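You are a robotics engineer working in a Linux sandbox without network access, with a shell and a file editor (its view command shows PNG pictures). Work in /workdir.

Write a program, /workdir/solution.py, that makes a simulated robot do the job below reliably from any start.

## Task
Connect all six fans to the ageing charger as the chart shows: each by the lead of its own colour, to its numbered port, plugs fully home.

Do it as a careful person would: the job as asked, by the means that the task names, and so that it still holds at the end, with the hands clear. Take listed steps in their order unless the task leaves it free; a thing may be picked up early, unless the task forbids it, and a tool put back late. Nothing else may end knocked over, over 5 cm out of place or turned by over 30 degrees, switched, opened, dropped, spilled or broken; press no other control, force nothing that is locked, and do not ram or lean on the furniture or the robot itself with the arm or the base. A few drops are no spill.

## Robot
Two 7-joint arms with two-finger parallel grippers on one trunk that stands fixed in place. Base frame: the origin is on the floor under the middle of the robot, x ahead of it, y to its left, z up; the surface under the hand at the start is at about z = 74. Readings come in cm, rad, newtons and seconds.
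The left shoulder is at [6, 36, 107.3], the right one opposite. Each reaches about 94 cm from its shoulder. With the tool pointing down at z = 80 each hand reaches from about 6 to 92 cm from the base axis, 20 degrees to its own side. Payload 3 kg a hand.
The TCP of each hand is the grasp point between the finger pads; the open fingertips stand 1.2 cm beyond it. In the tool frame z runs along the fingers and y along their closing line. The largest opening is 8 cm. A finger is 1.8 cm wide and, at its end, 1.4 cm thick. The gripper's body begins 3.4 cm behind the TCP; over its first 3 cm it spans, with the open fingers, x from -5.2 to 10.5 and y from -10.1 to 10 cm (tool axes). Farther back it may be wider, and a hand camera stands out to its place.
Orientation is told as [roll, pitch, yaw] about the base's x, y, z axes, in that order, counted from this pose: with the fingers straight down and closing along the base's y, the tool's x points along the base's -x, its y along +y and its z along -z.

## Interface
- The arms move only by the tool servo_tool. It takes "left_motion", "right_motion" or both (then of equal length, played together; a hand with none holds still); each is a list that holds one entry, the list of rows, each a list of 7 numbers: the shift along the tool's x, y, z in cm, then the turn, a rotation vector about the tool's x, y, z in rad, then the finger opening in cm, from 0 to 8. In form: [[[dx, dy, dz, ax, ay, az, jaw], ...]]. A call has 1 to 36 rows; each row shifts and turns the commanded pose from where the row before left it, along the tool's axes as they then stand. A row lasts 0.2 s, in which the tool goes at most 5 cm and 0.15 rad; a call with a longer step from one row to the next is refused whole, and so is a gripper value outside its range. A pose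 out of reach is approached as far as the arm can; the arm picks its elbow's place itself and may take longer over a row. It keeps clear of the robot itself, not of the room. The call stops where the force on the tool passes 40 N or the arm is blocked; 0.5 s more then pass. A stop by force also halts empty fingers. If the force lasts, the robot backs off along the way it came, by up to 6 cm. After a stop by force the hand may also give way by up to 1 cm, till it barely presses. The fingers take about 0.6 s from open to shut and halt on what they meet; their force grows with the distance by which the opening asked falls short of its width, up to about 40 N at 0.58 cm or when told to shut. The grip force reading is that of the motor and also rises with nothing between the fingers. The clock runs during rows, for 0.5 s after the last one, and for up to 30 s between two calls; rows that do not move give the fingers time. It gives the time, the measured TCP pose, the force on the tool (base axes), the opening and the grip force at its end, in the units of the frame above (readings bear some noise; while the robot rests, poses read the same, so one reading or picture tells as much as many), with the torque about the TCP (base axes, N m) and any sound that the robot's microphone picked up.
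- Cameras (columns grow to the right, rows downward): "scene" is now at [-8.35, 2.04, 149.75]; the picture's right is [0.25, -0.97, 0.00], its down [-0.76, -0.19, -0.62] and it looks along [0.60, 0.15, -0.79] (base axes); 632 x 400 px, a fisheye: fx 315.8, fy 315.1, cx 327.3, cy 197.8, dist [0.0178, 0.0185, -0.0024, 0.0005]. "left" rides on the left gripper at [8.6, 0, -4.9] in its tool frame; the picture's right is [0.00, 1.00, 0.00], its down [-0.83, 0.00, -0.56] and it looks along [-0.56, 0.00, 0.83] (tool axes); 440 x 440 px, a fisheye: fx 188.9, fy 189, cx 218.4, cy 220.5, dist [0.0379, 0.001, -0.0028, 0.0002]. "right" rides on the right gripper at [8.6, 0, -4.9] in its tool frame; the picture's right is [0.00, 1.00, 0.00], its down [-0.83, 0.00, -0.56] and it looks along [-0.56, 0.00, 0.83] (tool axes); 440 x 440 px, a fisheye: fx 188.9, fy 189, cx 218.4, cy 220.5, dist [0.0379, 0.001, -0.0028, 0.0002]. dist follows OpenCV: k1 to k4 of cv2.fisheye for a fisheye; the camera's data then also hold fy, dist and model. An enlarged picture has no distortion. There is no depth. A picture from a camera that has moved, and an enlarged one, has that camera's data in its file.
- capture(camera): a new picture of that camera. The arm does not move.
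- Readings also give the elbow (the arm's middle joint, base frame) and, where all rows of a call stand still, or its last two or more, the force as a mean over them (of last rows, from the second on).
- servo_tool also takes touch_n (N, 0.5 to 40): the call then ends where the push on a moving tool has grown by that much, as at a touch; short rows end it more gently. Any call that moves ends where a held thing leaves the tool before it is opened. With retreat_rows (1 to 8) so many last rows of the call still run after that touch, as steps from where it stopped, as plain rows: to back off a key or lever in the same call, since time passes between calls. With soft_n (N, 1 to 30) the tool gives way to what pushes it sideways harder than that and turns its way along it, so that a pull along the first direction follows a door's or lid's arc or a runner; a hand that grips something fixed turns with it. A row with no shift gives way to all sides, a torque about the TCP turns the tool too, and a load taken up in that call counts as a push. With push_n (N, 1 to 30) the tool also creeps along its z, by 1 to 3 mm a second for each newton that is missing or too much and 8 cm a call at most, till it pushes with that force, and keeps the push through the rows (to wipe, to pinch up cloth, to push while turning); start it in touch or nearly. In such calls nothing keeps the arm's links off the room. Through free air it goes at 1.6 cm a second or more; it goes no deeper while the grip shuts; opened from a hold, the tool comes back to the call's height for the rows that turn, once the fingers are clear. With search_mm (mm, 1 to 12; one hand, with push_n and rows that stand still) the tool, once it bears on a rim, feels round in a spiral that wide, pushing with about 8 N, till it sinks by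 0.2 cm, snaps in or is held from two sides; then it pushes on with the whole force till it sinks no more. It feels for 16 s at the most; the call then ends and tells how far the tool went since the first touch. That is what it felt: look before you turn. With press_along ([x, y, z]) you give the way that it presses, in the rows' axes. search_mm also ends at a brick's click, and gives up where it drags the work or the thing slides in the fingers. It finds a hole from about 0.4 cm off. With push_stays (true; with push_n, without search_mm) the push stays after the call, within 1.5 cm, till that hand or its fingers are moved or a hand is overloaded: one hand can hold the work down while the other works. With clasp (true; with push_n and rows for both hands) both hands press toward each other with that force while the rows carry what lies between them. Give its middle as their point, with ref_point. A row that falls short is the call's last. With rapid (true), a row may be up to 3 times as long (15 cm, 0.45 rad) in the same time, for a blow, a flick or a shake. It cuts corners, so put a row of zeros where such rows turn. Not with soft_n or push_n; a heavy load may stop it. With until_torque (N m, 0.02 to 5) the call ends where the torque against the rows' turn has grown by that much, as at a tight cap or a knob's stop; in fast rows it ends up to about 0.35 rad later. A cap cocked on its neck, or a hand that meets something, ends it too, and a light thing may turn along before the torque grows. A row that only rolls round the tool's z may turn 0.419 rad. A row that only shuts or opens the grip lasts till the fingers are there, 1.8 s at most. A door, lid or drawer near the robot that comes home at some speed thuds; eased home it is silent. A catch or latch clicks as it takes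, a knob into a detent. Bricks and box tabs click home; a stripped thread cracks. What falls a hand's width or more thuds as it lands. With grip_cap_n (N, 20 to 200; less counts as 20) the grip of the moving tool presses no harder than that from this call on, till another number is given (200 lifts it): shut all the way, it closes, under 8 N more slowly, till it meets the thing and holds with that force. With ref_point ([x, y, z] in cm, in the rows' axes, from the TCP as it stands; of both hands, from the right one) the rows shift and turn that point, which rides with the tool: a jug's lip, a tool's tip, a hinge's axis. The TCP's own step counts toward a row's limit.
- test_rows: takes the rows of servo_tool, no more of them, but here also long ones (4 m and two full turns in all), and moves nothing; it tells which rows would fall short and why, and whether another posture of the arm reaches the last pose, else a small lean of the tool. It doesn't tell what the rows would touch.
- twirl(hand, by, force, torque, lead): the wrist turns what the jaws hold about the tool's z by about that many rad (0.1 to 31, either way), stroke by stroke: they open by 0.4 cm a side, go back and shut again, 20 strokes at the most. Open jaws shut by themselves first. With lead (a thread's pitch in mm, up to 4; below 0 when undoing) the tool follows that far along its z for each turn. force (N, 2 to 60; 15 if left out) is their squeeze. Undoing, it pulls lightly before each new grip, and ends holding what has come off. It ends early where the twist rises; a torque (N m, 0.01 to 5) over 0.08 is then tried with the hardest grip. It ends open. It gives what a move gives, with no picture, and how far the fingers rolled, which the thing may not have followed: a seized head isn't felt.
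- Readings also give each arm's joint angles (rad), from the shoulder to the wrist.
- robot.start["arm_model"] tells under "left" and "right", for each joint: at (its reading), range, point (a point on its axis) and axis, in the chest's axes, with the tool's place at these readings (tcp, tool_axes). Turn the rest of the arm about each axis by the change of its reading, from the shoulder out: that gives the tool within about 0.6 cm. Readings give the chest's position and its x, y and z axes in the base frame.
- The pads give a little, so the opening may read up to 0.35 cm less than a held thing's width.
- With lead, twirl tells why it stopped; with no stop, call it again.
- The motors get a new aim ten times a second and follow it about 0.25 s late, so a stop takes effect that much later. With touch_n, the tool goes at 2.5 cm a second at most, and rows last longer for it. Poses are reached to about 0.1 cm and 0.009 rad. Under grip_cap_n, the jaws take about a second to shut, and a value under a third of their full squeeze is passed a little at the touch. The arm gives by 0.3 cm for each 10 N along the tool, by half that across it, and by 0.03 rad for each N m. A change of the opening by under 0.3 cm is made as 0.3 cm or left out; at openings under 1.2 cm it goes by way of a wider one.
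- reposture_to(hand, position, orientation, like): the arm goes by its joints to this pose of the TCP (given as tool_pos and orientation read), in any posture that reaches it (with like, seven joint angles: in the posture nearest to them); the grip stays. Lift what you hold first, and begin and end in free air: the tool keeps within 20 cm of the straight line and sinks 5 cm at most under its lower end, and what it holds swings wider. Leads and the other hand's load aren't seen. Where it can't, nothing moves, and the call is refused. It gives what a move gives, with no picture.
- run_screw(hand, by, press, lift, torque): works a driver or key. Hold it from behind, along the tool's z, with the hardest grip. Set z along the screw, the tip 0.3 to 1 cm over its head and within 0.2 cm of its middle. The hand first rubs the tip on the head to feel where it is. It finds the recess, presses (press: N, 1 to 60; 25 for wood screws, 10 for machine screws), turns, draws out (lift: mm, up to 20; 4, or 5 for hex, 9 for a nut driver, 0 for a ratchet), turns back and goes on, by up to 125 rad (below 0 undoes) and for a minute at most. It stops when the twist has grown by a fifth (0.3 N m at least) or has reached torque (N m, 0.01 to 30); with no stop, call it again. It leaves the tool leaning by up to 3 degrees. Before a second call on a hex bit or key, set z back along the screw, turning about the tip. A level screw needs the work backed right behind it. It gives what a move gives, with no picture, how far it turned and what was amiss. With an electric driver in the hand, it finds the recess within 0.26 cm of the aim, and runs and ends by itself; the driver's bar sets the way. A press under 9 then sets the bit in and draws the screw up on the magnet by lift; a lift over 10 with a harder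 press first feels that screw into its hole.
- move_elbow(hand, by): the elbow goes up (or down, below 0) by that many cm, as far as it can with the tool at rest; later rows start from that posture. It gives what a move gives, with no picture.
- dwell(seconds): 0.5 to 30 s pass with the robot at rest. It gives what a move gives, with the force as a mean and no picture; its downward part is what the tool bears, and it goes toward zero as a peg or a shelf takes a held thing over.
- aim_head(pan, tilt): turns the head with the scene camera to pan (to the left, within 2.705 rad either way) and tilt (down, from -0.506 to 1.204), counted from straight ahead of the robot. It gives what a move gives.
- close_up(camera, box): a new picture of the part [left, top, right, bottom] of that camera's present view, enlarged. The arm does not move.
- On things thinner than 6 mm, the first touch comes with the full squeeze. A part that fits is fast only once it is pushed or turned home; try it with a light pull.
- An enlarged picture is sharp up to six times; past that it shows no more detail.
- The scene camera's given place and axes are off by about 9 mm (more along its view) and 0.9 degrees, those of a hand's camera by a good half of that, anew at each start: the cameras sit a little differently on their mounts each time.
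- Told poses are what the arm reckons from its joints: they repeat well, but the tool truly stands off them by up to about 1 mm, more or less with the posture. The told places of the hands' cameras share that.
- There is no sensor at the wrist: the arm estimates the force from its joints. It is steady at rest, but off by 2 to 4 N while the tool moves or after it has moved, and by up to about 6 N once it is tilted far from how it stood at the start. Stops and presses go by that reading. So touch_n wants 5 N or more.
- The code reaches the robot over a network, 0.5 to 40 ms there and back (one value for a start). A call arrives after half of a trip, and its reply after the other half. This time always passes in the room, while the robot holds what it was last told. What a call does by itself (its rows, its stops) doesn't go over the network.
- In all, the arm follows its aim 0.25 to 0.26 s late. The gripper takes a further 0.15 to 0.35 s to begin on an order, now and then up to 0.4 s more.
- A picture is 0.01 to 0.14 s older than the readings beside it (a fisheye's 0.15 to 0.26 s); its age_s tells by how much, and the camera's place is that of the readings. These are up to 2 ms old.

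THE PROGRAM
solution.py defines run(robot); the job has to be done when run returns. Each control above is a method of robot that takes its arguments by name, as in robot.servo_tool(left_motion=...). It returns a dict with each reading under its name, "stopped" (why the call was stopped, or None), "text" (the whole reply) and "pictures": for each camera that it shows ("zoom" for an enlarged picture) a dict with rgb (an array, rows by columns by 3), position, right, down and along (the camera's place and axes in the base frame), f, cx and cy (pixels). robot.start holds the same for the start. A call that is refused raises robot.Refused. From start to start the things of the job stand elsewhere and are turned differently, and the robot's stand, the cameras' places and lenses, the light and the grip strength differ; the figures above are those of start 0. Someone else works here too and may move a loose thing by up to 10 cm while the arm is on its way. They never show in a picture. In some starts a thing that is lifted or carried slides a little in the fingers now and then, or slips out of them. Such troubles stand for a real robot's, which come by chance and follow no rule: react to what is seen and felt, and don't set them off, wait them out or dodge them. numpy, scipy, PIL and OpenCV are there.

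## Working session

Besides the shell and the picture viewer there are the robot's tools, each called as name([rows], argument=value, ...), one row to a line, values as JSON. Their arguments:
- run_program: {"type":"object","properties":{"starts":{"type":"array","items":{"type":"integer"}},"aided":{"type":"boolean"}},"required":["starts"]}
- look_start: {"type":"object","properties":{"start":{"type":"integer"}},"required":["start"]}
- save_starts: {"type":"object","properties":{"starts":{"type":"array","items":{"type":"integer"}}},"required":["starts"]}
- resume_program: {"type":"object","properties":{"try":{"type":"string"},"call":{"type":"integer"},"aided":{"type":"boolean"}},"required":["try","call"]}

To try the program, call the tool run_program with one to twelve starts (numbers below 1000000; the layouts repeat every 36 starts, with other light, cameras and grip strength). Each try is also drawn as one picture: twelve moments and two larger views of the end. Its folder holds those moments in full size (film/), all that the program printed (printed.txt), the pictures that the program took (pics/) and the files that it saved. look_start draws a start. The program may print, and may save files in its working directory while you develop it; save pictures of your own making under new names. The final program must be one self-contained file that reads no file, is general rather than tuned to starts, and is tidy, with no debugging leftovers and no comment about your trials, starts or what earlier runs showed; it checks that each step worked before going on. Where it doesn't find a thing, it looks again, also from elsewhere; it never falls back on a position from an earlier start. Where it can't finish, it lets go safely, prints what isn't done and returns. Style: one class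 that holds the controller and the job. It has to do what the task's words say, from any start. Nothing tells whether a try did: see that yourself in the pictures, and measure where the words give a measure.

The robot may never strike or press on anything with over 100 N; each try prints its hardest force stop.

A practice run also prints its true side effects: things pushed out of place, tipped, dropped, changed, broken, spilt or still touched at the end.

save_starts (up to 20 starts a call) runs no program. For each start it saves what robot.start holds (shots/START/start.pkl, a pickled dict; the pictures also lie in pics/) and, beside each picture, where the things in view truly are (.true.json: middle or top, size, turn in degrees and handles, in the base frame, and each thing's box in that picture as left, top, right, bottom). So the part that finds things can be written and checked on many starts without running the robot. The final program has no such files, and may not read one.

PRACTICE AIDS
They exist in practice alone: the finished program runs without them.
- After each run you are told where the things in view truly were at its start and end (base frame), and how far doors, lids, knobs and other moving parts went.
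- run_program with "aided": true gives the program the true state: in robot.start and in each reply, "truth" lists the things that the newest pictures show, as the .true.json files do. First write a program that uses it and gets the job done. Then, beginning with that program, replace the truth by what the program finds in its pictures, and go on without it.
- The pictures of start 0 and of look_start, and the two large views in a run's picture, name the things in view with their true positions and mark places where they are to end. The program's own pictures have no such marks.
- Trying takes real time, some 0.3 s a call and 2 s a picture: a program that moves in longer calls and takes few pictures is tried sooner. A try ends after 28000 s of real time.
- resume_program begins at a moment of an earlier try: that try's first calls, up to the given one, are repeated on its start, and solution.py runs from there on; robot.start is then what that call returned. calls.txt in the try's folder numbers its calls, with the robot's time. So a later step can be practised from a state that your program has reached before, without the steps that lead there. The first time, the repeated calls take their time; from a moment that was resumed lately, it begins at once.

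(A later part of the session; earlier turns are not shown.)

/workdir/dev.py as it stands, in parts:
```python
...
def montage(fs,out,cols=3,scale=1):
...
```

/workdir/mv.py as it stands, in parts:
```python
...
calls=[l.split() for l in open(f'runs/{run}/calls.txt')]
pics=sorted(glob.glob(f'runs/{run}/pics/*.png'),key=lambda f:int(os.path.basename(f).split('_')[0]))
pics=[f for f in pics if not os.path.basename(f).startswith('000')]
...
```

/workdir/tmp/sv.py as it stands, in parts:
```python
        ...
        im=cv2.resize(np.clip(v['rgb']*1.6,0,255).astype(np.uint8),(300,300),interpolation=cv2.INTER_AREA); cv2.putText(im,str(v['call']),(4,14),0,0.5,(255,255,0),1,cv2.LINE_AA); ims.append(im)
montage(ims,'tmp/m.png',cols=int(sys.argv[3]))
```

run_program(starts=[721,758,795,832,869,906,943,980,1017,1054,1091,1128])

```text
start 721: the program ran to its end; ended at 599 s after 470 calls; force stops 0; side effects: none; picture: runs/075_start721/film.png
truly, at the start (base frame, cm): blue charge lead middle [45.4, 10.7, 74.2]; blue wide plug middle [58.8, 14.0, 74.4], turned -67.0 degrees; blue narrow plug middle [57.5, 17.8, 74.4], turned -67.0 degrees; yellow charge lead middle [43.9, 3.1, 74.2]; yellow wide plug middle [58.0, 2.6, 74.4], turned -86.0 degrees; yellow narrow plug middle [57.1, 6.6, 74.4], turned -85.0 degrees; green charge lead middle [47.1, -7.1, 74.2]; green wide plug middle [60.9, -5.3, 74.4], turned -74.0 degrees; green narrow plug middle [59.7, -1.5, 74.4], turned -74.0 degrees; purple charge lead middle [48.5, -11.5, 74.3]; purple wide plug middle [62.0, -14.1, 74.4], turned -114.0 degrees; purple narrow plug middle [60.4, -17.7, 74.4], turned -114.0 degrees; white charge lead middle [38.6, -14.1, 74.2]; white wide plug middle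 [52.5, -13.7, 74.4], turned -97.0 degrees; white narrow plug middle [52.0, -17.6, 74.4], turned -97.0 degrees; pink charge lead middle [43.8, -31.9, 74.2]
truly, at the end (base frame, cm): blue charge lead middle [54.6, 8.8, 76.2]; blue wide plug middle [66.8, -3.5, 78.0], turned -90.0 degrees; blue narrow plug middle [66.9, 20.5, 79.0], turned -90.0 degrees; yellow charge lead middle [54.6, 2.0, 76.0]; yellow wide plug middle [66.7, -9.5, 77.9], turned -90.0 degrees; yellow narrow plug middle [66.9, 13.5, 79.0], turned -90.0 degrees; green charge lead middle [53.5, 2.7, 75.8]; green wide plug middle [66.7, -0.5, 78.0], turned -93.0 degrees; green narrow plug middle [66.9, 6.5, 79.0], turned -90.0 degrees; purple charge lead middle [53.6, -19.7, 75.7]; purple wide plug middle [66.7, -15.5, 77.9], turned -89.0 degrees; purple narrow plug middle [66.9, -22.5, 79.0], turned -90.0 degrees; white charge lead middle [54.8, -18.6, 76.1]; white wide plug middle [66.7, -6.5, 77.9], turned -89.0 degrees; white narrow plug middle [66.9, -29.4, 79.0], turned -90.0 degrees; pink charge lead middle [54.7, -24.8, 76.2]
All six fans are connected as the chart shows.

start 758: the program ran to its end; ended at 634 s after 493 calls; force stops 0; side effects: none; picture: runs/075_start758/film.png
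truly, at the start (base frame, cm): blue charge lead middle [44.7, 5.3, 74.2]; blue wide plug middle [58.4, 4.1, 74.4], turned -92.0 degrees; blue narrow plug middle [58.4, 8.0, 74.4], turned -86.0 degrees; yellow charge lead middle [55.5, 15.9, 74.2]; yellow wide plug middle [66.5, 7.4, 74.4], turned -119.0 degrees; yellow narrow plug middle [68.4, 10.9, 74.4], turned -119.0 degrees; green charge lead middle [50.6, 0.0, 74.3]; green wide plug middle [64.3, -4.0, 74.4], turned -100.0 degrees; green narrow plug middle [64.0, -0.1, 74.4], turned -95.0 degrees; purple charge lead middle [54.4, -18.8, 74.3]; purple wide plug middle [65.9, -11.1, 74.4], turned -64.0 degrees; purple narrow plug middle [67.6, -14.7, 74.4], turned -65.0 degrees; white charge lead middle [51.3, -20.5, 74.3]; white wide plug middle [64.6, -24.4, 74.4], turned -114.0 degrees; white narrow plug middle [63.0, -28.0, 74.4], turned -115.0 degrees; pink charge lead middle [47.7, -32.0, 74.2]
truly, at the end (base frame, cm): blue charge lead middle [59.8, 8.5, 76.0]; blue wide plug middle [71.7, -3.5, 78.0], turned -89.0 degrees; blue narrow plug middle [71.9, 20.5, 79.0], turned -90.0 degrees; yellow charge lead middle [59.4, 2.3, 76.2]; yellow wide plug middle [71.7, -9.5, 78.0], turned -91.0 degrees; yellow narrow plug middle [71.9, 13.5, 79.0], turned -90.0 degrees; green charge lead middle [58.9, 5.6, 75.9]; green wide plug middle [71.7, -0.5, 78.0], turned -90.0 degrees; green narrow plug middle [71.9, 6.5, 79.0], turned -90.0 degrees; purple charge lead middle [59.4, -17.9, 75.5]; purple wide plug middle [71.7, -15.6, 78.0], turned -88.0 degrees; purple narrow plug middle [71.9, -22.5, 79.0], turned -90.0 degrees; white charge lead middle [59.7, -18.4, 75.9]; white wide plug middle [71.7, -6.4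, 78.0], turned -92.0 degrees; white narrow plug middle [71.9, -29.5, 79.0], turned -90.0 degrees; pink charge lead middle [59.7, -24.8, 76.1]
All six fans are connected as the chart shows.

start 795: the program ran to its end; ended at 561 s after 434 calls; force stops 0; side effects: none; picture: runs/075_start795/film.png
truly, at the start (base frame, cm): blue charge lead middle [56.6, 19.9, 74.2]; blue wide plug middle [69.0, 13.4, 74.4], turned -109.0 degrees; blue narrow plug middle [70.3, 17.2, 74.4], turned -109.0 degrees; yellow charge lead middle [51.3, 1.5, 74.2]; yellow wide plug middle [65.1, -0.4, 74.4], turned -90.0 degrees; yellow narrow plug middle [65.1, 3.6, 74.4], turned -90.0 degrees; green charge lead middle [58.2, -10.5, 74.2]; green wide plug middle [72.1, -9.7, 74.4], turned -79.0 degrees; green narrow plug middle [71.2, -5.8, 74.4], turned -77.0 degrees; purple charge lead middle [56.9, -13.9, 74.3]; purple wide plug middle [70.5, -13.6, 74.4], turned -100.0 degrees; purple narrow plug middle [70.5, -17.6, 74.4], turned -100.0 degrees; white charge lead middle [59.2, -30.3, 74.2]; white wide plug middle [70.9, -22.9, 74.4], turned -61.0 degrees; white narrow plug middle [72.6, -26.5, 74.4], turned -62.0 degrees; pink charge lead middle [48.2, -35.5, 74.2]
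truly, at the end (base frame, cm): blue charge lead middle [64.6, 3.7, 76.2]; blue wide plug middle [76.8, -8.5, 78.0], turned -90.0 degrees; blue narrow plug middle [76.9, 15.4, 79.0], turned -90.0 degrees; yellow charge lead middle [64.5, -3.0, 76.0]; yellow wide plug middle [76.7, -14.5, 77.9], turned -90.0 degrees; yellow narrow plug middle [76.9, 8.5, 79.0], turned -90.0 degrees; green charge lead middle [63.5, -1.9, 75.8]; green wide plug middle [76.7, -5.4, 78.0], turned -93.0 degrees; green narrow plug middle [76.9, 1.6, 79.0], turned -90.0 degrees; purple charge lead middle [63.4, -23.9, 76.0]; purple wide plug middle [76.8, -20.5, 78.0], turned -90.0 degrees; purple narrow plug middle [76.9, -27.5, 79.0], turned -90.0 degrees; white charge lead middle [64.7, -24.8, 76.2]; white wide plug middle [76.7, -11.6, 78.0], turned -88.0 degrees; white narrow plug middle [76.9, -34.5, 79.0], turned -90.0 degrees; pink charge lead middle [64.9, -28.1, 75.9]
All six fans are connected as the chart shows.

start 832: the program ran to its end; ended at 695 s after 527 calls; force stops 0; side effects: none; picture: runs/075_start832/film.png
truly, at the start (base frame, cm): blue charge lead middle [39.4, 25.2, 74.3]; blue wide plug middle [53.1, 25.4, 74.4], turned -82.0 degrees; blue narrow plug middle [52.9, 29.4, 74.4], turned -81.0 degrees; yellow charge lead middle [38.6, 22.2, 74.2]; yellow wide plug middle [51.0, 15.6, 74.4], turned -108.0 degrees; yellow narrow plug middle [52.1, 19.5, 74.4], turned -108.0 degrees; green charge lead middle [40.8, 4.0, 74.2]; green wide plug middle [54.3, 7.2, 74.4], turned -69.0 degrees; green narrow plug middle [52.9, 10.9, 74.4], turned -69.0 degrees; purple charge lead middle [43.8, -11.2, 74.2]; purple wide plug middle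 [56.2, -4.3, 74.4], turned -66.0 degrees; purple narrow plug middle [57.1, -8.3, 74.4], turned -68.0 degrees; white charge lead middle [43.2, -18.4, 74.2]; white wide plug middle [56.0, -13.2, 74.4], turned -76.0 degrees; white narrow plug middle [57.2, -17.1, 74.4], turned -79.0 degrees; pink charge lead middle [43.6, -34.7, 74.2]
truly, at the end (base frame, cm): blue charge lead middle [50.0, 18.4, 75.5]; blue wide plug middle [61.8, 6.5, 78.0], turned -90.0 degrees; blue narrow plug middle [61.9, 30.4, 78.9], turned -89.0 degrees; yellow charge lead middle [49.6, 11.8, 75.8]; yellow wide plug middle [61.7, 0.5, 77.9], turned -90.0 degrees; yellow narrow plug middle [61.9, 23.4, 79.0], turned -89.0 degrees; green charge lead middle [48.7, 12.7, 75.5]; green wide plug middle [61.8, 9.5, 78.0], turned -90.0 degrees; green narrow plug middle [61.9, 16.5, 79.0], turned -90.0 degrees; purple charge lead middle [48.5, -10.2, 75.7]; purple wide plug middle [61.7, -5.5, 78.0], turned -90.0 degrees; purple narrow plug middle [61.9, -12.5, 79.0], turned -90.0 degrees; white charge lead middle [49.5, -8.1, 76.0]; white wide plug middle [61.8, 3.5, 78.0], turned -90.0 degrees; white narrow plug middle [61.9, -19.5, 79.0], turned -90.0 degrees; pink charge lead middle [49.7, -14.9, 76.1]
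All six fans are connected as the chart shows.

start 869: the program ran to its end; ended at 560 s after 442 calls; force stops 0; side effects: none; picture: runs/075_start869/film.png
truly, at the start (base frame, cm): blue charge lead middle [37.8, 14.4, 74.2]; blue wide plug middle [51.6, 12.6, 74.4], turned -89.0 degrees; blue narrow plug middle [51.5, 16.6, 74.4], turned -89.0 degrees; yellow charge lead middle [40.9, -1.6, 74.2]; yellow wide plug middle [54.8, -0.5, 74.4], turned -77.0 degrees; yellow narrow plug middle [53.9, 3.4, 74.4], turned -77.0 degrees; green charge lead middle [40.3, -10.5, 74.4]; green wide plug middle [54.0, -10.5, 74.4], turned -90.0 degrees; green narrow plug middle [53.7, -6.5, 74.4], turned -85.0 degrees; purple charge lead middle [43.2, -13.0, 74.3]; purple wide plug middle [57.3, -14.5, 74.4], turned -98.0 degrees; purple narrow plug middle [55.9, -18.0, 74.4], turned -106.0 degrees; white charge lead middle [43.5, -16.2, 74.5]; white wide plug middle [56.7, -22.8, 74.4], turned -124.0 degrees; white narrow plug middle [52.8, -25.0, 74.4], turned -116.0 degrees; pink charge lead middle [38.3, -41.7, 74.2]
truly, at the end (base frame, cm): blue charge lead middle [49.6, 3.8, 76.2]; blue wide plug middle [61.8, -8.5, 78.0], turned -90.0 degrees; blue narrow plug middle [61.9, 15.5, 79.0], turned -90.0 degrees; yellow charge lead middle [49.5, -2.6, 76.0]; yellow wide plug middle [61.7, -14.4, 77.9], turned -92.0 degrees; yellow narrow plug middle [61.9, 8.5, 79.0], turned -90.0 degrees; green charge lead middle [48.4, -1.8, 75.9]; green wide plug middle [61.8, -5.5, 78.0], turned -90.0 degrees; green narrow plug middle [61.9, 1.5, 79.0], turned -90.0 degrees; purple charge lead middle [48.6, -23.2, 75.6]; purple wide plug middle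 [61.7, -20.6, 78.0], turned -87.0 degrees; purple narrow plug middle [61.9, -27.4, 79.0], turned -90.0 degrees; white charge lead middle [49.5, -23.2, 76.0]; white wide plug middle [61.7, -11.5, 77.9], turned -90.0 degrees; white narrow plug middle [61.9, -34.5, 79.0], turned -90.0 degrees; pink charge lead middle [49.7, -29.8, 76.2]
All six fans are connected as the chart shows.

start 906: the program ran to its end; ended at 645 s after 497 calls; force stops 0; side effects: none; picture: runs/075_start906/film.png
truly, at the start (base frame, cm): blue charge lead middle [43.4, 24.9, 74.2]; blue wide plug middle [57.3, 24.0, 74.4], turned -85.0 degrees; blue narrow plug middle [56.9, 28.0, 74.4], turned -85.0 degrees; yellow charge lead middle [38.3, 18.0, 74.2]; yellow wide plug middle [51.5, 13.6, 74.4], turned -100.0 degrees; yellow narrow plug middle [52.2, 17.6, 74.4], turned -100.0 degrees; green charge lead middle [44.3, 10.2, 74.2]; green wide plug middle [57.5, 5.9, 74.4], turned -100.0 degrees; green narrow plug middle [58.1, 9.8, 74.4], turned -100.0 degrees; purple charge lead middle [42.3, -8.7, 74.2]; purple wide plug middle [53.7, -3.1, 74.4], turned -90.0 degrees; purple narrow plug middle [56.9, -6.7, 74.4], turned -73.0 degrees; white charge lead middle [36.9, -10.3, 74.3]; white wide plug middle [50.7, -10.4, 74.5], turned -99.0 degrees; white narrow plug middle [50.1, -14.8, 74.4], turned -93.0 degrees; pink charge lead middle [43.9, -22.1, 74.2]
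truly, at the end (base frame, cm): blue charge lead middle [49.7, 18.8, 76.2]; blue wide plug middle [61.8, 6.5, 78.0], turned -90.0 degrees; blue narrow plug middle [61.9, 30.5, 79.0], turned -90.0 degrees; yellow charge lead middle [49.8, 11.4, 75.9]; yellow wide plug middle [61.7, 0.4, 78.0], turned -89.0 degrees; yellow narrow plug middle [61.9, 23.4, 79.0], turned -90.0 degrees; green charge lead middle [48.6, 14.6, 75.7]; green wide plug middle [61.7, 9.5, 78.0], turned -90.0 degrees; green narrow plug middle [61.9, 16.5, 79.0], turned -90.0 degrees; purple charge lead middle [48.8, -11.7, 75.9]; purple wide plug middle [61.7, -5.5, 78.0], turned -89.0 degrees; purple narrow plug middle [61.9, -12.5, 79.0], turned -90.0 degrees; white charge lead middle [49.5, -8.0, 76.0]; white wide plug middle [61.7, 3.5, 78.0], turned -90.0 degrees; white narrow plug middle [61.9, -19.5, 79.0], turned -90.0 degrees; pink charge lead middle [49.7, -14.8, 76.2]
All six fans are connected as the chart shows.

start 943: the program ran to its end; ended at 627 s after 476 calls; force stops 0; side effects: none; picture: runs/075_start943/film.png
truly, at the start (base frame, cm): blue charge lead middle [49.7, 25.7, 74.2]; blue wide plug middle [62.6, 20.2, 74.4], turned -105.0 degrees; blue narrow plug middle [63.5, 24.1, 74.4], turned -105.0 degrees; yellow charge lead middle [42.6, 9.9, 74.2]; yellow wide plug middle [55.8, 5.2, 74.4], turned -101.0 degrees; yellow narrow plug middle [56.5, 9.1, 74.4], turned -101.0 degrees; green charge lead middle [43.7, -3.9, 74.2]; green wide plug middle [57.3, -6.9, 74.4], turned -94.0 degrees; green narrow plug middle [57.6, -2.9, 74.4], turned -94.0 degrees; purple charge lead middle [46.5, -14.1, 74.2]; purple wide plug middle [60.4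, -14.3, 74.4], turned -99.0 degrees; purple narrow plug middle [59.8, -18.2, 74.4], turned -99.0 degrees; white charge lead middle [40.2, -23.1, 74.3]; white wide plug middle [53.8, -19.0, 74.4], turned -82.0 degrees; white narrow plug middle [53.6, -22.2, 74.4], turned -75.0 degrees; pink charge lead middle [47.0, -23.2, 74.2]
truly, at the end (base frame, cm): blue charge lead middle [54.9, 9.7, 76.0]; blue wide plug middle [66.8, -3.5, 78.0], turned -90.0 degrees; blue narrow plug middle [66.9, 20.6, 79.0], turned -90.0 degrees; yellow charge lead middle [54.6, 2.1, 75.9]; yellow wide plug middle [66.7, -9.5, 78.0], turned -91.0 degrees; yellow narrow plug middle [66.9, 13.5, 79.0], turned -90.0 degrees; green charge lead middle [54.5, 4.8, 76.2]; green wide plug middle [66.7, -0.5, 78.0], turned -92.0 degrees; green narrow plug middle [66.9, 6.5, 79.0], turned -90.0 degrees; purple charge lead middle [53.5, -19.9, 75.7]; purple wide plug middle [66.7, -15.6, 78.0], turned -87.0 degrees; purple narrow plug middle [66.9, -22.5, 78.9], turned -90.0 degrees; white charge lead middle [54.8, -17.3, 75.9]; white wide plug middle [66.7, -6.5, 78.0], turned -90.0 degrees; white narrow plug middle [66.9, -29.5, 79.0], turned -90.0 degrees; pink charge lead middle [54.7, -24.7, 76.2]
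All six fans are connected as the chart shows.

start 980: the program ran to its end; ended at 569 s after 443 calls; force stops 0; side effects: none; picture: runs/075_start980/film.png
truly, at the start (base frame, cm): blue charge lead middle [53.7, 14.5, 74.2]; blue wide plug middle [66.3, 8.5, 74.4], turned -107.0 degrees; blue narrow plug middle [67.4, 12.3, 74.4], turned -107.0 degrees; yellow charge lead middle [46.3, -1.7, 74.3]; yellow wide plug middle [60.1, -0.2, 74.5], turned -76.0 degrees; yellow narrow plug middle [59.0, 3.8, 74.4], turned -80.0 degrees; green charge lead middle [54.6, -3.1, 74.3]; green wide plug middle [66.4, -10.0, 74.4], turned -109.0 degrees; green narrow plug middle [68.4, -6.5, 74.4], turned -112.0 degrees; purple charge lead middle [51.2, -17.0, 74.2]; purple wide plug middle [65.1, -17.3, 74.4], turned -100.0 degrees; purple narrow plug middle [64.5, -21.2, 74.4], turned -100.0 degrees; white charge lead middle [51.6, -29.3, 74.2]; white wide plug middle [65.6, -29.3, 74.4], turned -99.0 degrees; white narrow plug middle [65.0, -33.3, 74.4], turned -99.0 degrees; pink charge lead middle [53.4, -42.2, 74.2]
truly, at the end (base frame, cm): blue charge lead middle [59.6, 3.6, 76.2]; blue wide plug middle [71.8, -8.5, 78.0], turned -90.0 degrees; blue narrow plug middle [71.9, 15.4, 79.0], turned -90.0 degrees; yellow charge lead middle [59.6, -3.1, 75.9]; yellow wide plug middle [71.7, -14.6, 78.0], turned -87.0 degrees; yellow narrow plug middle [71.9, 8.5, 79.0], turned -90.0 degrees; green charge lead middle [58.9, 0.9, 75.7]; green wide plug middle [71.7, -5.4, 78.0], turned -93.0 degrees; green narrow plug middle [71.9, 1.5, 79.0], turned -90.0 degrees; purple charge lead middle [58.5, -24.8, 75.7]; purple wide plug middle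 [71.7, -20.6, 78.0], turned -86.0 degrees; purple narrow plug middle [71.9, -27.5, 79.0], turned -90.0 degrees; white charge lead middle [59.5, -23.1, 76.0]; white wide plug middle [71.8, -11.5, 78.0], turned -90.0 degrees; white narrow plug middle [71.9, -34.5, 78.9], turned -90.0 degrees; pink charge lead middle [59.8, -30.3, 76.0]
All six fans are connected as the chart shows.

start 1017: the program ran to its end; ended at 576 s after 455 calls; force stops 0; side effects: none; picture: runs/075_start1017/film.png
truly, at the start (base frame, cm): blue charge lead middle [54.5, 33.5, 74.2]; blue wide plug middle [68.4, 32.5, 74.4], turned -86.0 degrees; blue narrow plug middle [68.1, 36.5, 74.4], turned -86.0 degrees; yellow charge lead middle [54.6, 22.9, 74.2]; yellow wide plug middle [68.5, 21.3, 74.4], turned -88.0 degrees; yellow narrow plug middle [68.3, 25.3, 74.4], turned -88.0 degrees; green charge lead middle [50.5, 16.5, 74.2]; green wide plug middle [63.5, 11.6, 74.4], turned -102.0 degrees; green narrow plug middle [64.3, 15.5, 74.4], turned -102.0 degrees; purple charge lead middle [51.1, 5.0, 74.2]; purple wide plug middle [65.0, 3.4, 74.4], turned -105.0 degrees; purple narrow plug middle [63.9, -0.4, 74.4], turned -105.0 degrees; white charge lead middle [50.0, -7.8, 74.2]; white wide plug middle [63.9, -7.1, 74.4], turned -96.0 degrees; white narrow plug middle [63.5, -11.1, 74.4], turned -96.0 degrees; pink charge lead middle [49.2, -16.9, 74.2]
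truly, at the end (base frame, cm): blue charge lead middle [59.6, 23.8, 76.2]; blue wide plug middle [71.8, 11.5, 78.0], turned -90.0 degrees; blue narrow plug middle [71.9, 35.6, 79.0], turned -90.0 degrees; yellow charge lead middle [59.6, 16.8, 75.9]; yellow wide plug middle [71.7, 5.4, 78.0], turned -87.0 degrees; yellow narrow plug middle [71.9, 28.4, 79.0], turned -88.0 degrees; green charge lead middle [58.9, 20.7, 75.8]; green wide plug middle [71.7, 14.5, 78.0], turned -90.0 degrees; green narrow plug middle [71.9, 21.5, 79.0], turned -90.0 degrees; purple charge lead middle [58.4, -4.5, 75.9]; purple wide plug middle [71.7, -0.6, 78.0], turned -87.0 degrees; purple narrow plug middle [71.9, -7.5, 79.0], turned -90.0 degrees; white charge lead middle [59.9, -4.7, 76.1]; white wide plug middle [71.8, 8.5, 78.0], turned -90.0 degrees; white narrow plug middle [71.9, -14.5, 79.0], turned -90.0 degrees; pink charge lead middle [59.7, -8.5, 76.3]
All six fans are connected as the chart shows.

start 1054: the program ran to its end; ended at 1005 s after 756 calls; force stops 1, the hardest at 40 N; side effects: none; picture: runs/075_start1054/film.png
truly, at the start (base frame, cm): blue charge lead middle [45.5, 21.7, 74.2]; blue wide plug middle [57.1, 13.9, 74.4], turned -116.0 degrees; blue narrow plug middle [58.8, 17.5, 74.4], turned -116.0 degrees; yellow charge lead middle [43.0, 8.3, 74.2]; yellow wide plug middle [56.7, 5.8, 74.4], turned -92.0 degrees; yellow narrow plug middle [56.8, 9.7, 74.4], turned -92.0 degrees; green charge lead middle [44.1, -1.9, 74.3]; green wide plug middle [58.2, -2.3, 74.4], turned -86.0 degrees; green narrow plug middle [57.3, 1.4, 74.4], turned -74.0 degrees; purple charge lead middle [45.0, -8.0, 74.2]; purple wide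 plug middle [58.2, -9.9, 74.4], turned -93.0 degrees; purple narrow plug middle [57.9, -13.7, 74.4], turned -101.0 degrees; white charge lead middle [44.2, -27.0, 74.2]; white wide plug middle [55.1, -18.4, 74.4], turned -60.0 degrees; white narrow plug middle [57.1, -21.8, 74.4], turned -60.0 degrees; pink charge lead middle [45.5, -41.6, 74.2]
truly, at the end (base frame, cm): blue charge lead middle [49.6, 8.7, 76.2]; blue wide plug middle [61.7, -3.5, 78.1], turned -90.0 degrees; blue narrow plug middle [61.9, 20.5, 78.9], turned -90.0 degrees; yellow charge lead middle [49.7, 1.7, 75.9]; yellow wide plug middle [61.7, -9.5, 78.0], turned -91.0 degrees; yellow narrow plug middle [61.9, 13.4, 79.0], turned -90.0 degrees; green charge lead middle [49.8, -1.4, 75.7]; green wide plug middle [61.7, -0.5, 78.0], turned -90.0 degrees; green narrow plug middle [61.9, 6.5, 78.9], turned -89.0 degrees; purple charge lead middle [50.4, -13.7, 75.8]; purple wide plug middle [61.7, -15.5, 78.0], turned -89.0 degrees; purple narrow plug middle [61.9, -22.5, 79.0], turned -91.0 degrees; white charge lead middle [49.7, -18.0, 75.7]; white wide plug middle [61.7, -6.5, 78.0], turned -90.0 degrees; white narrow plug middle [61.9, -29.4, 78.9], turned -90.0 degrees; pink charge lead middle [52.7, -24.1, 76.9]
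All six fans are connected as the chart shows.

start 1091: the program ran to its end; ended at 553 s after 433 calls; force stops 0; side effects: none; picture: runs/075_start1091/film.png
truly, at the start (base frame, cm): blue charge lead middle [40.9, 30.3, 74.2]; blue wide plug middle [53.5, 24.4, 74.4], turned -107.0 degrees; blue narrow plug middle [54.6, 28.3, 74.4], turned -107.0 degrees; yellow charge lead middle [45.6, 21.6, 74.3]; yellow wide plug middle [58.6, 18.7, 74.4], turned -103.0 degrees; yellow narrow plug middle [59.5, 22.6, 74.4], turned -103.0 degrees; green charge lead middle [44.4, 13.1, 74.2]; green wide plug middle [57.2, 7.6, 74.4], turned -105.0 degrees; green narrow plug middle [58.2, 11.5, 74.4], turned -105.0 degrees; purple charge lead middle [48.5, -1.9, 74.2]; purple wide plug middle [62.4, -0.7, 74.4], turned -93.0 degrees; purple narrow plug middle [62.0, -4.6, 74.4], turned -95.0 degrees; white charge lead middle [46.1, -7.1, 74.3]; white wide plug middle [59.4, -11.7, 74.4], turned -116.0 degrees; white narrow plug middle [57.3, -15.2, 74.4], turned -118.0 degrees; pink charge lead middle [41.2, -28.1, 74.2]
truly, at the end (base frame, cm): blue charge lead middle [54.6, 18.5, 76.2]; blue wide plug middle [66.7, 6.6, 78.0], turned -92.0 degrees; blue narrow plug middle [66.9, 30.5, 79.0], turned -90.0 degrees; yellow charge lead middle [55.9, 12.4, 76.4]; yellow wide plug middle [66.7, 0.5, 78.0], turned -90.0 degrees; yellow narrow plug middle [66.9, 23.5, 78.9], turned -90.0 degrees; green charge lead middle [53.6, 14.8, 75.7]; green wide plug middle [66.7, 9.6, 78.0], turned -94.0 degrees; green narrow plug middle [66.9, 16.5, 79.0], turned -90.0 degrees; purple charge lead middle [55.0, -7.1, 75.7]; purple wide plug middle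 [66.7, -5.5, 77.9], turned -90.0 degrees; purple narrow plug middle [66.9, -12.5, 79.0], turned -90.0 degrees; white charge lead middle [54.5, -8.0, 76.0]; white wide plug middle [66.7, 3.5, 78.0], turned -90.0 degrees; white narrow plug middle [66.9, -19.5, 79.0], turned -90.0 degrees; pink charge lead middle [54.6, -14.9, 76.1]
All six fans are connected as the chart shows.

start 1128: the program ran to its end; ended at 1007 s after 752 calls; force stops 0; side effects: none; picture: runs/075_start1128/film.png
truly, at the start (base frame, cm): blue charge lead middle [42.9, 23.6, 74.3]; blue wide plug middle [56.9, 25.1, 74.4], turned -75.0 degrees; blue narrow plug middle [55.4, 29.1, 74.4], turned -81.0 degrees; yellow charge lead middle [44.1, 23.3, 74.2]; yellow wide plug middle [54.8, 14.1, 74.4], turned -121.0 degrees; yellow narrow plug middle [56.7, 17.7, 74.4], turned -122.0 degrees; green charge lead middle [46.1, 4.9, 74.2]; green wide plug middle [60.0, 4.5, 74.4], turned -83.0 degrees; green narrow plug middle [59.5, 8.5, 74.4], turned -83.0 degrees; purple charge lead middle [49.8, -7.7, 74.2]; purple wide plug middle [63.2, -4.2, 74.4], turned -84.0 degrees; purple narrow plug middle [63.6, -8.2, 74.4], turned -84.0 degrees; white charge lead middle [48.0, -22.5, 74.3]; white wide plug middle [59.4, -14.5, 74.4], turned -68.0 degrees; white narrow plug middle [61.0, -17.8, 74.4], turned -69.0 degrees; pink charge lead middle [46.6, -20.9, 74.3]
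truly, at the end (base frame, cm): blue charge lead middle [54.6, 18.7, 76.0]; blue wide plug middle [66.7, 6.5, 78.0], turned -91.0 degrees; blue narrow plug middle [66.9, 30.5, 79.0], turned -90.0 degrees; yellow charge lead middle [54.6, 11.6, 76.0]; yellow wide plug middle [66.7, 0.4, 78.0], turned -86.0 degrees; yellow narrow plug middle [66.9, 23.4, 79.0], turned -90.0 degrees; green charge lead middle [54.0, 10.1, 75.7]; green wide plug middle [66.7, 9.6, 78.0], turned -93.0 degrees; green narrow plug middle [66.9, 16.4, 79.0], turned -90.0 degrees; purple charge lead middle [53.6, -10.3, 75.6]; purple wide plug middle [66.7, -5.5, 77.9], turned -90.0 degrees; purple narrow plug middle [66.9, -12.5, 79.0], turned -90.0 degrees; white charge lead middle [55.0, -7.2, 76.1]; white wide plug middle [66.7, 3.5, 78.0], turned -90.0 degrees; white narrow plug middle [66.9, -19.5, 79.0], turned -90.0 degrees; pink charge lead middle [58.3, -13.2, 77.0]
All six fans are connected as the chart shows.
```

```bash
cd /workdir && cat > tmp/pink.py <<'EOF'
import sys,glob,os,numpy as np,cv2
from PIL import Image
from dev import montage
ims=[]
for d in sorted(glob.glob(f'runs/{sys.argv[1]}_start*'),key=lambda d:int(d.split('start')[1])):
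    pics=sorted(glob.glob(d+'/pics/*.png'),key=lambda f:int(os.path.basename(f).split('_')[0]))
    for f in (pics[-3],pics[-1]):
        im=np.array(Image.open(f).convert('RGB')); k=min(310/im.shape[1],170/im.shape[0])
        im=cv2.resize(im,None,fx=k,fy=k,interpolation=cv2.INTER_AREA)
        cv2.putText(im,d.split('start')[1],(4,14),0,0.5,(255,255,0),1,cv2.LINE_AA); ims.append(im)
montage(ims,'tmp/m.png',cols=4)
EOF
PYTHONPATH=$PYTHONPATH:. python3 tmp/pink.py 075
```

```text
(no output)
```

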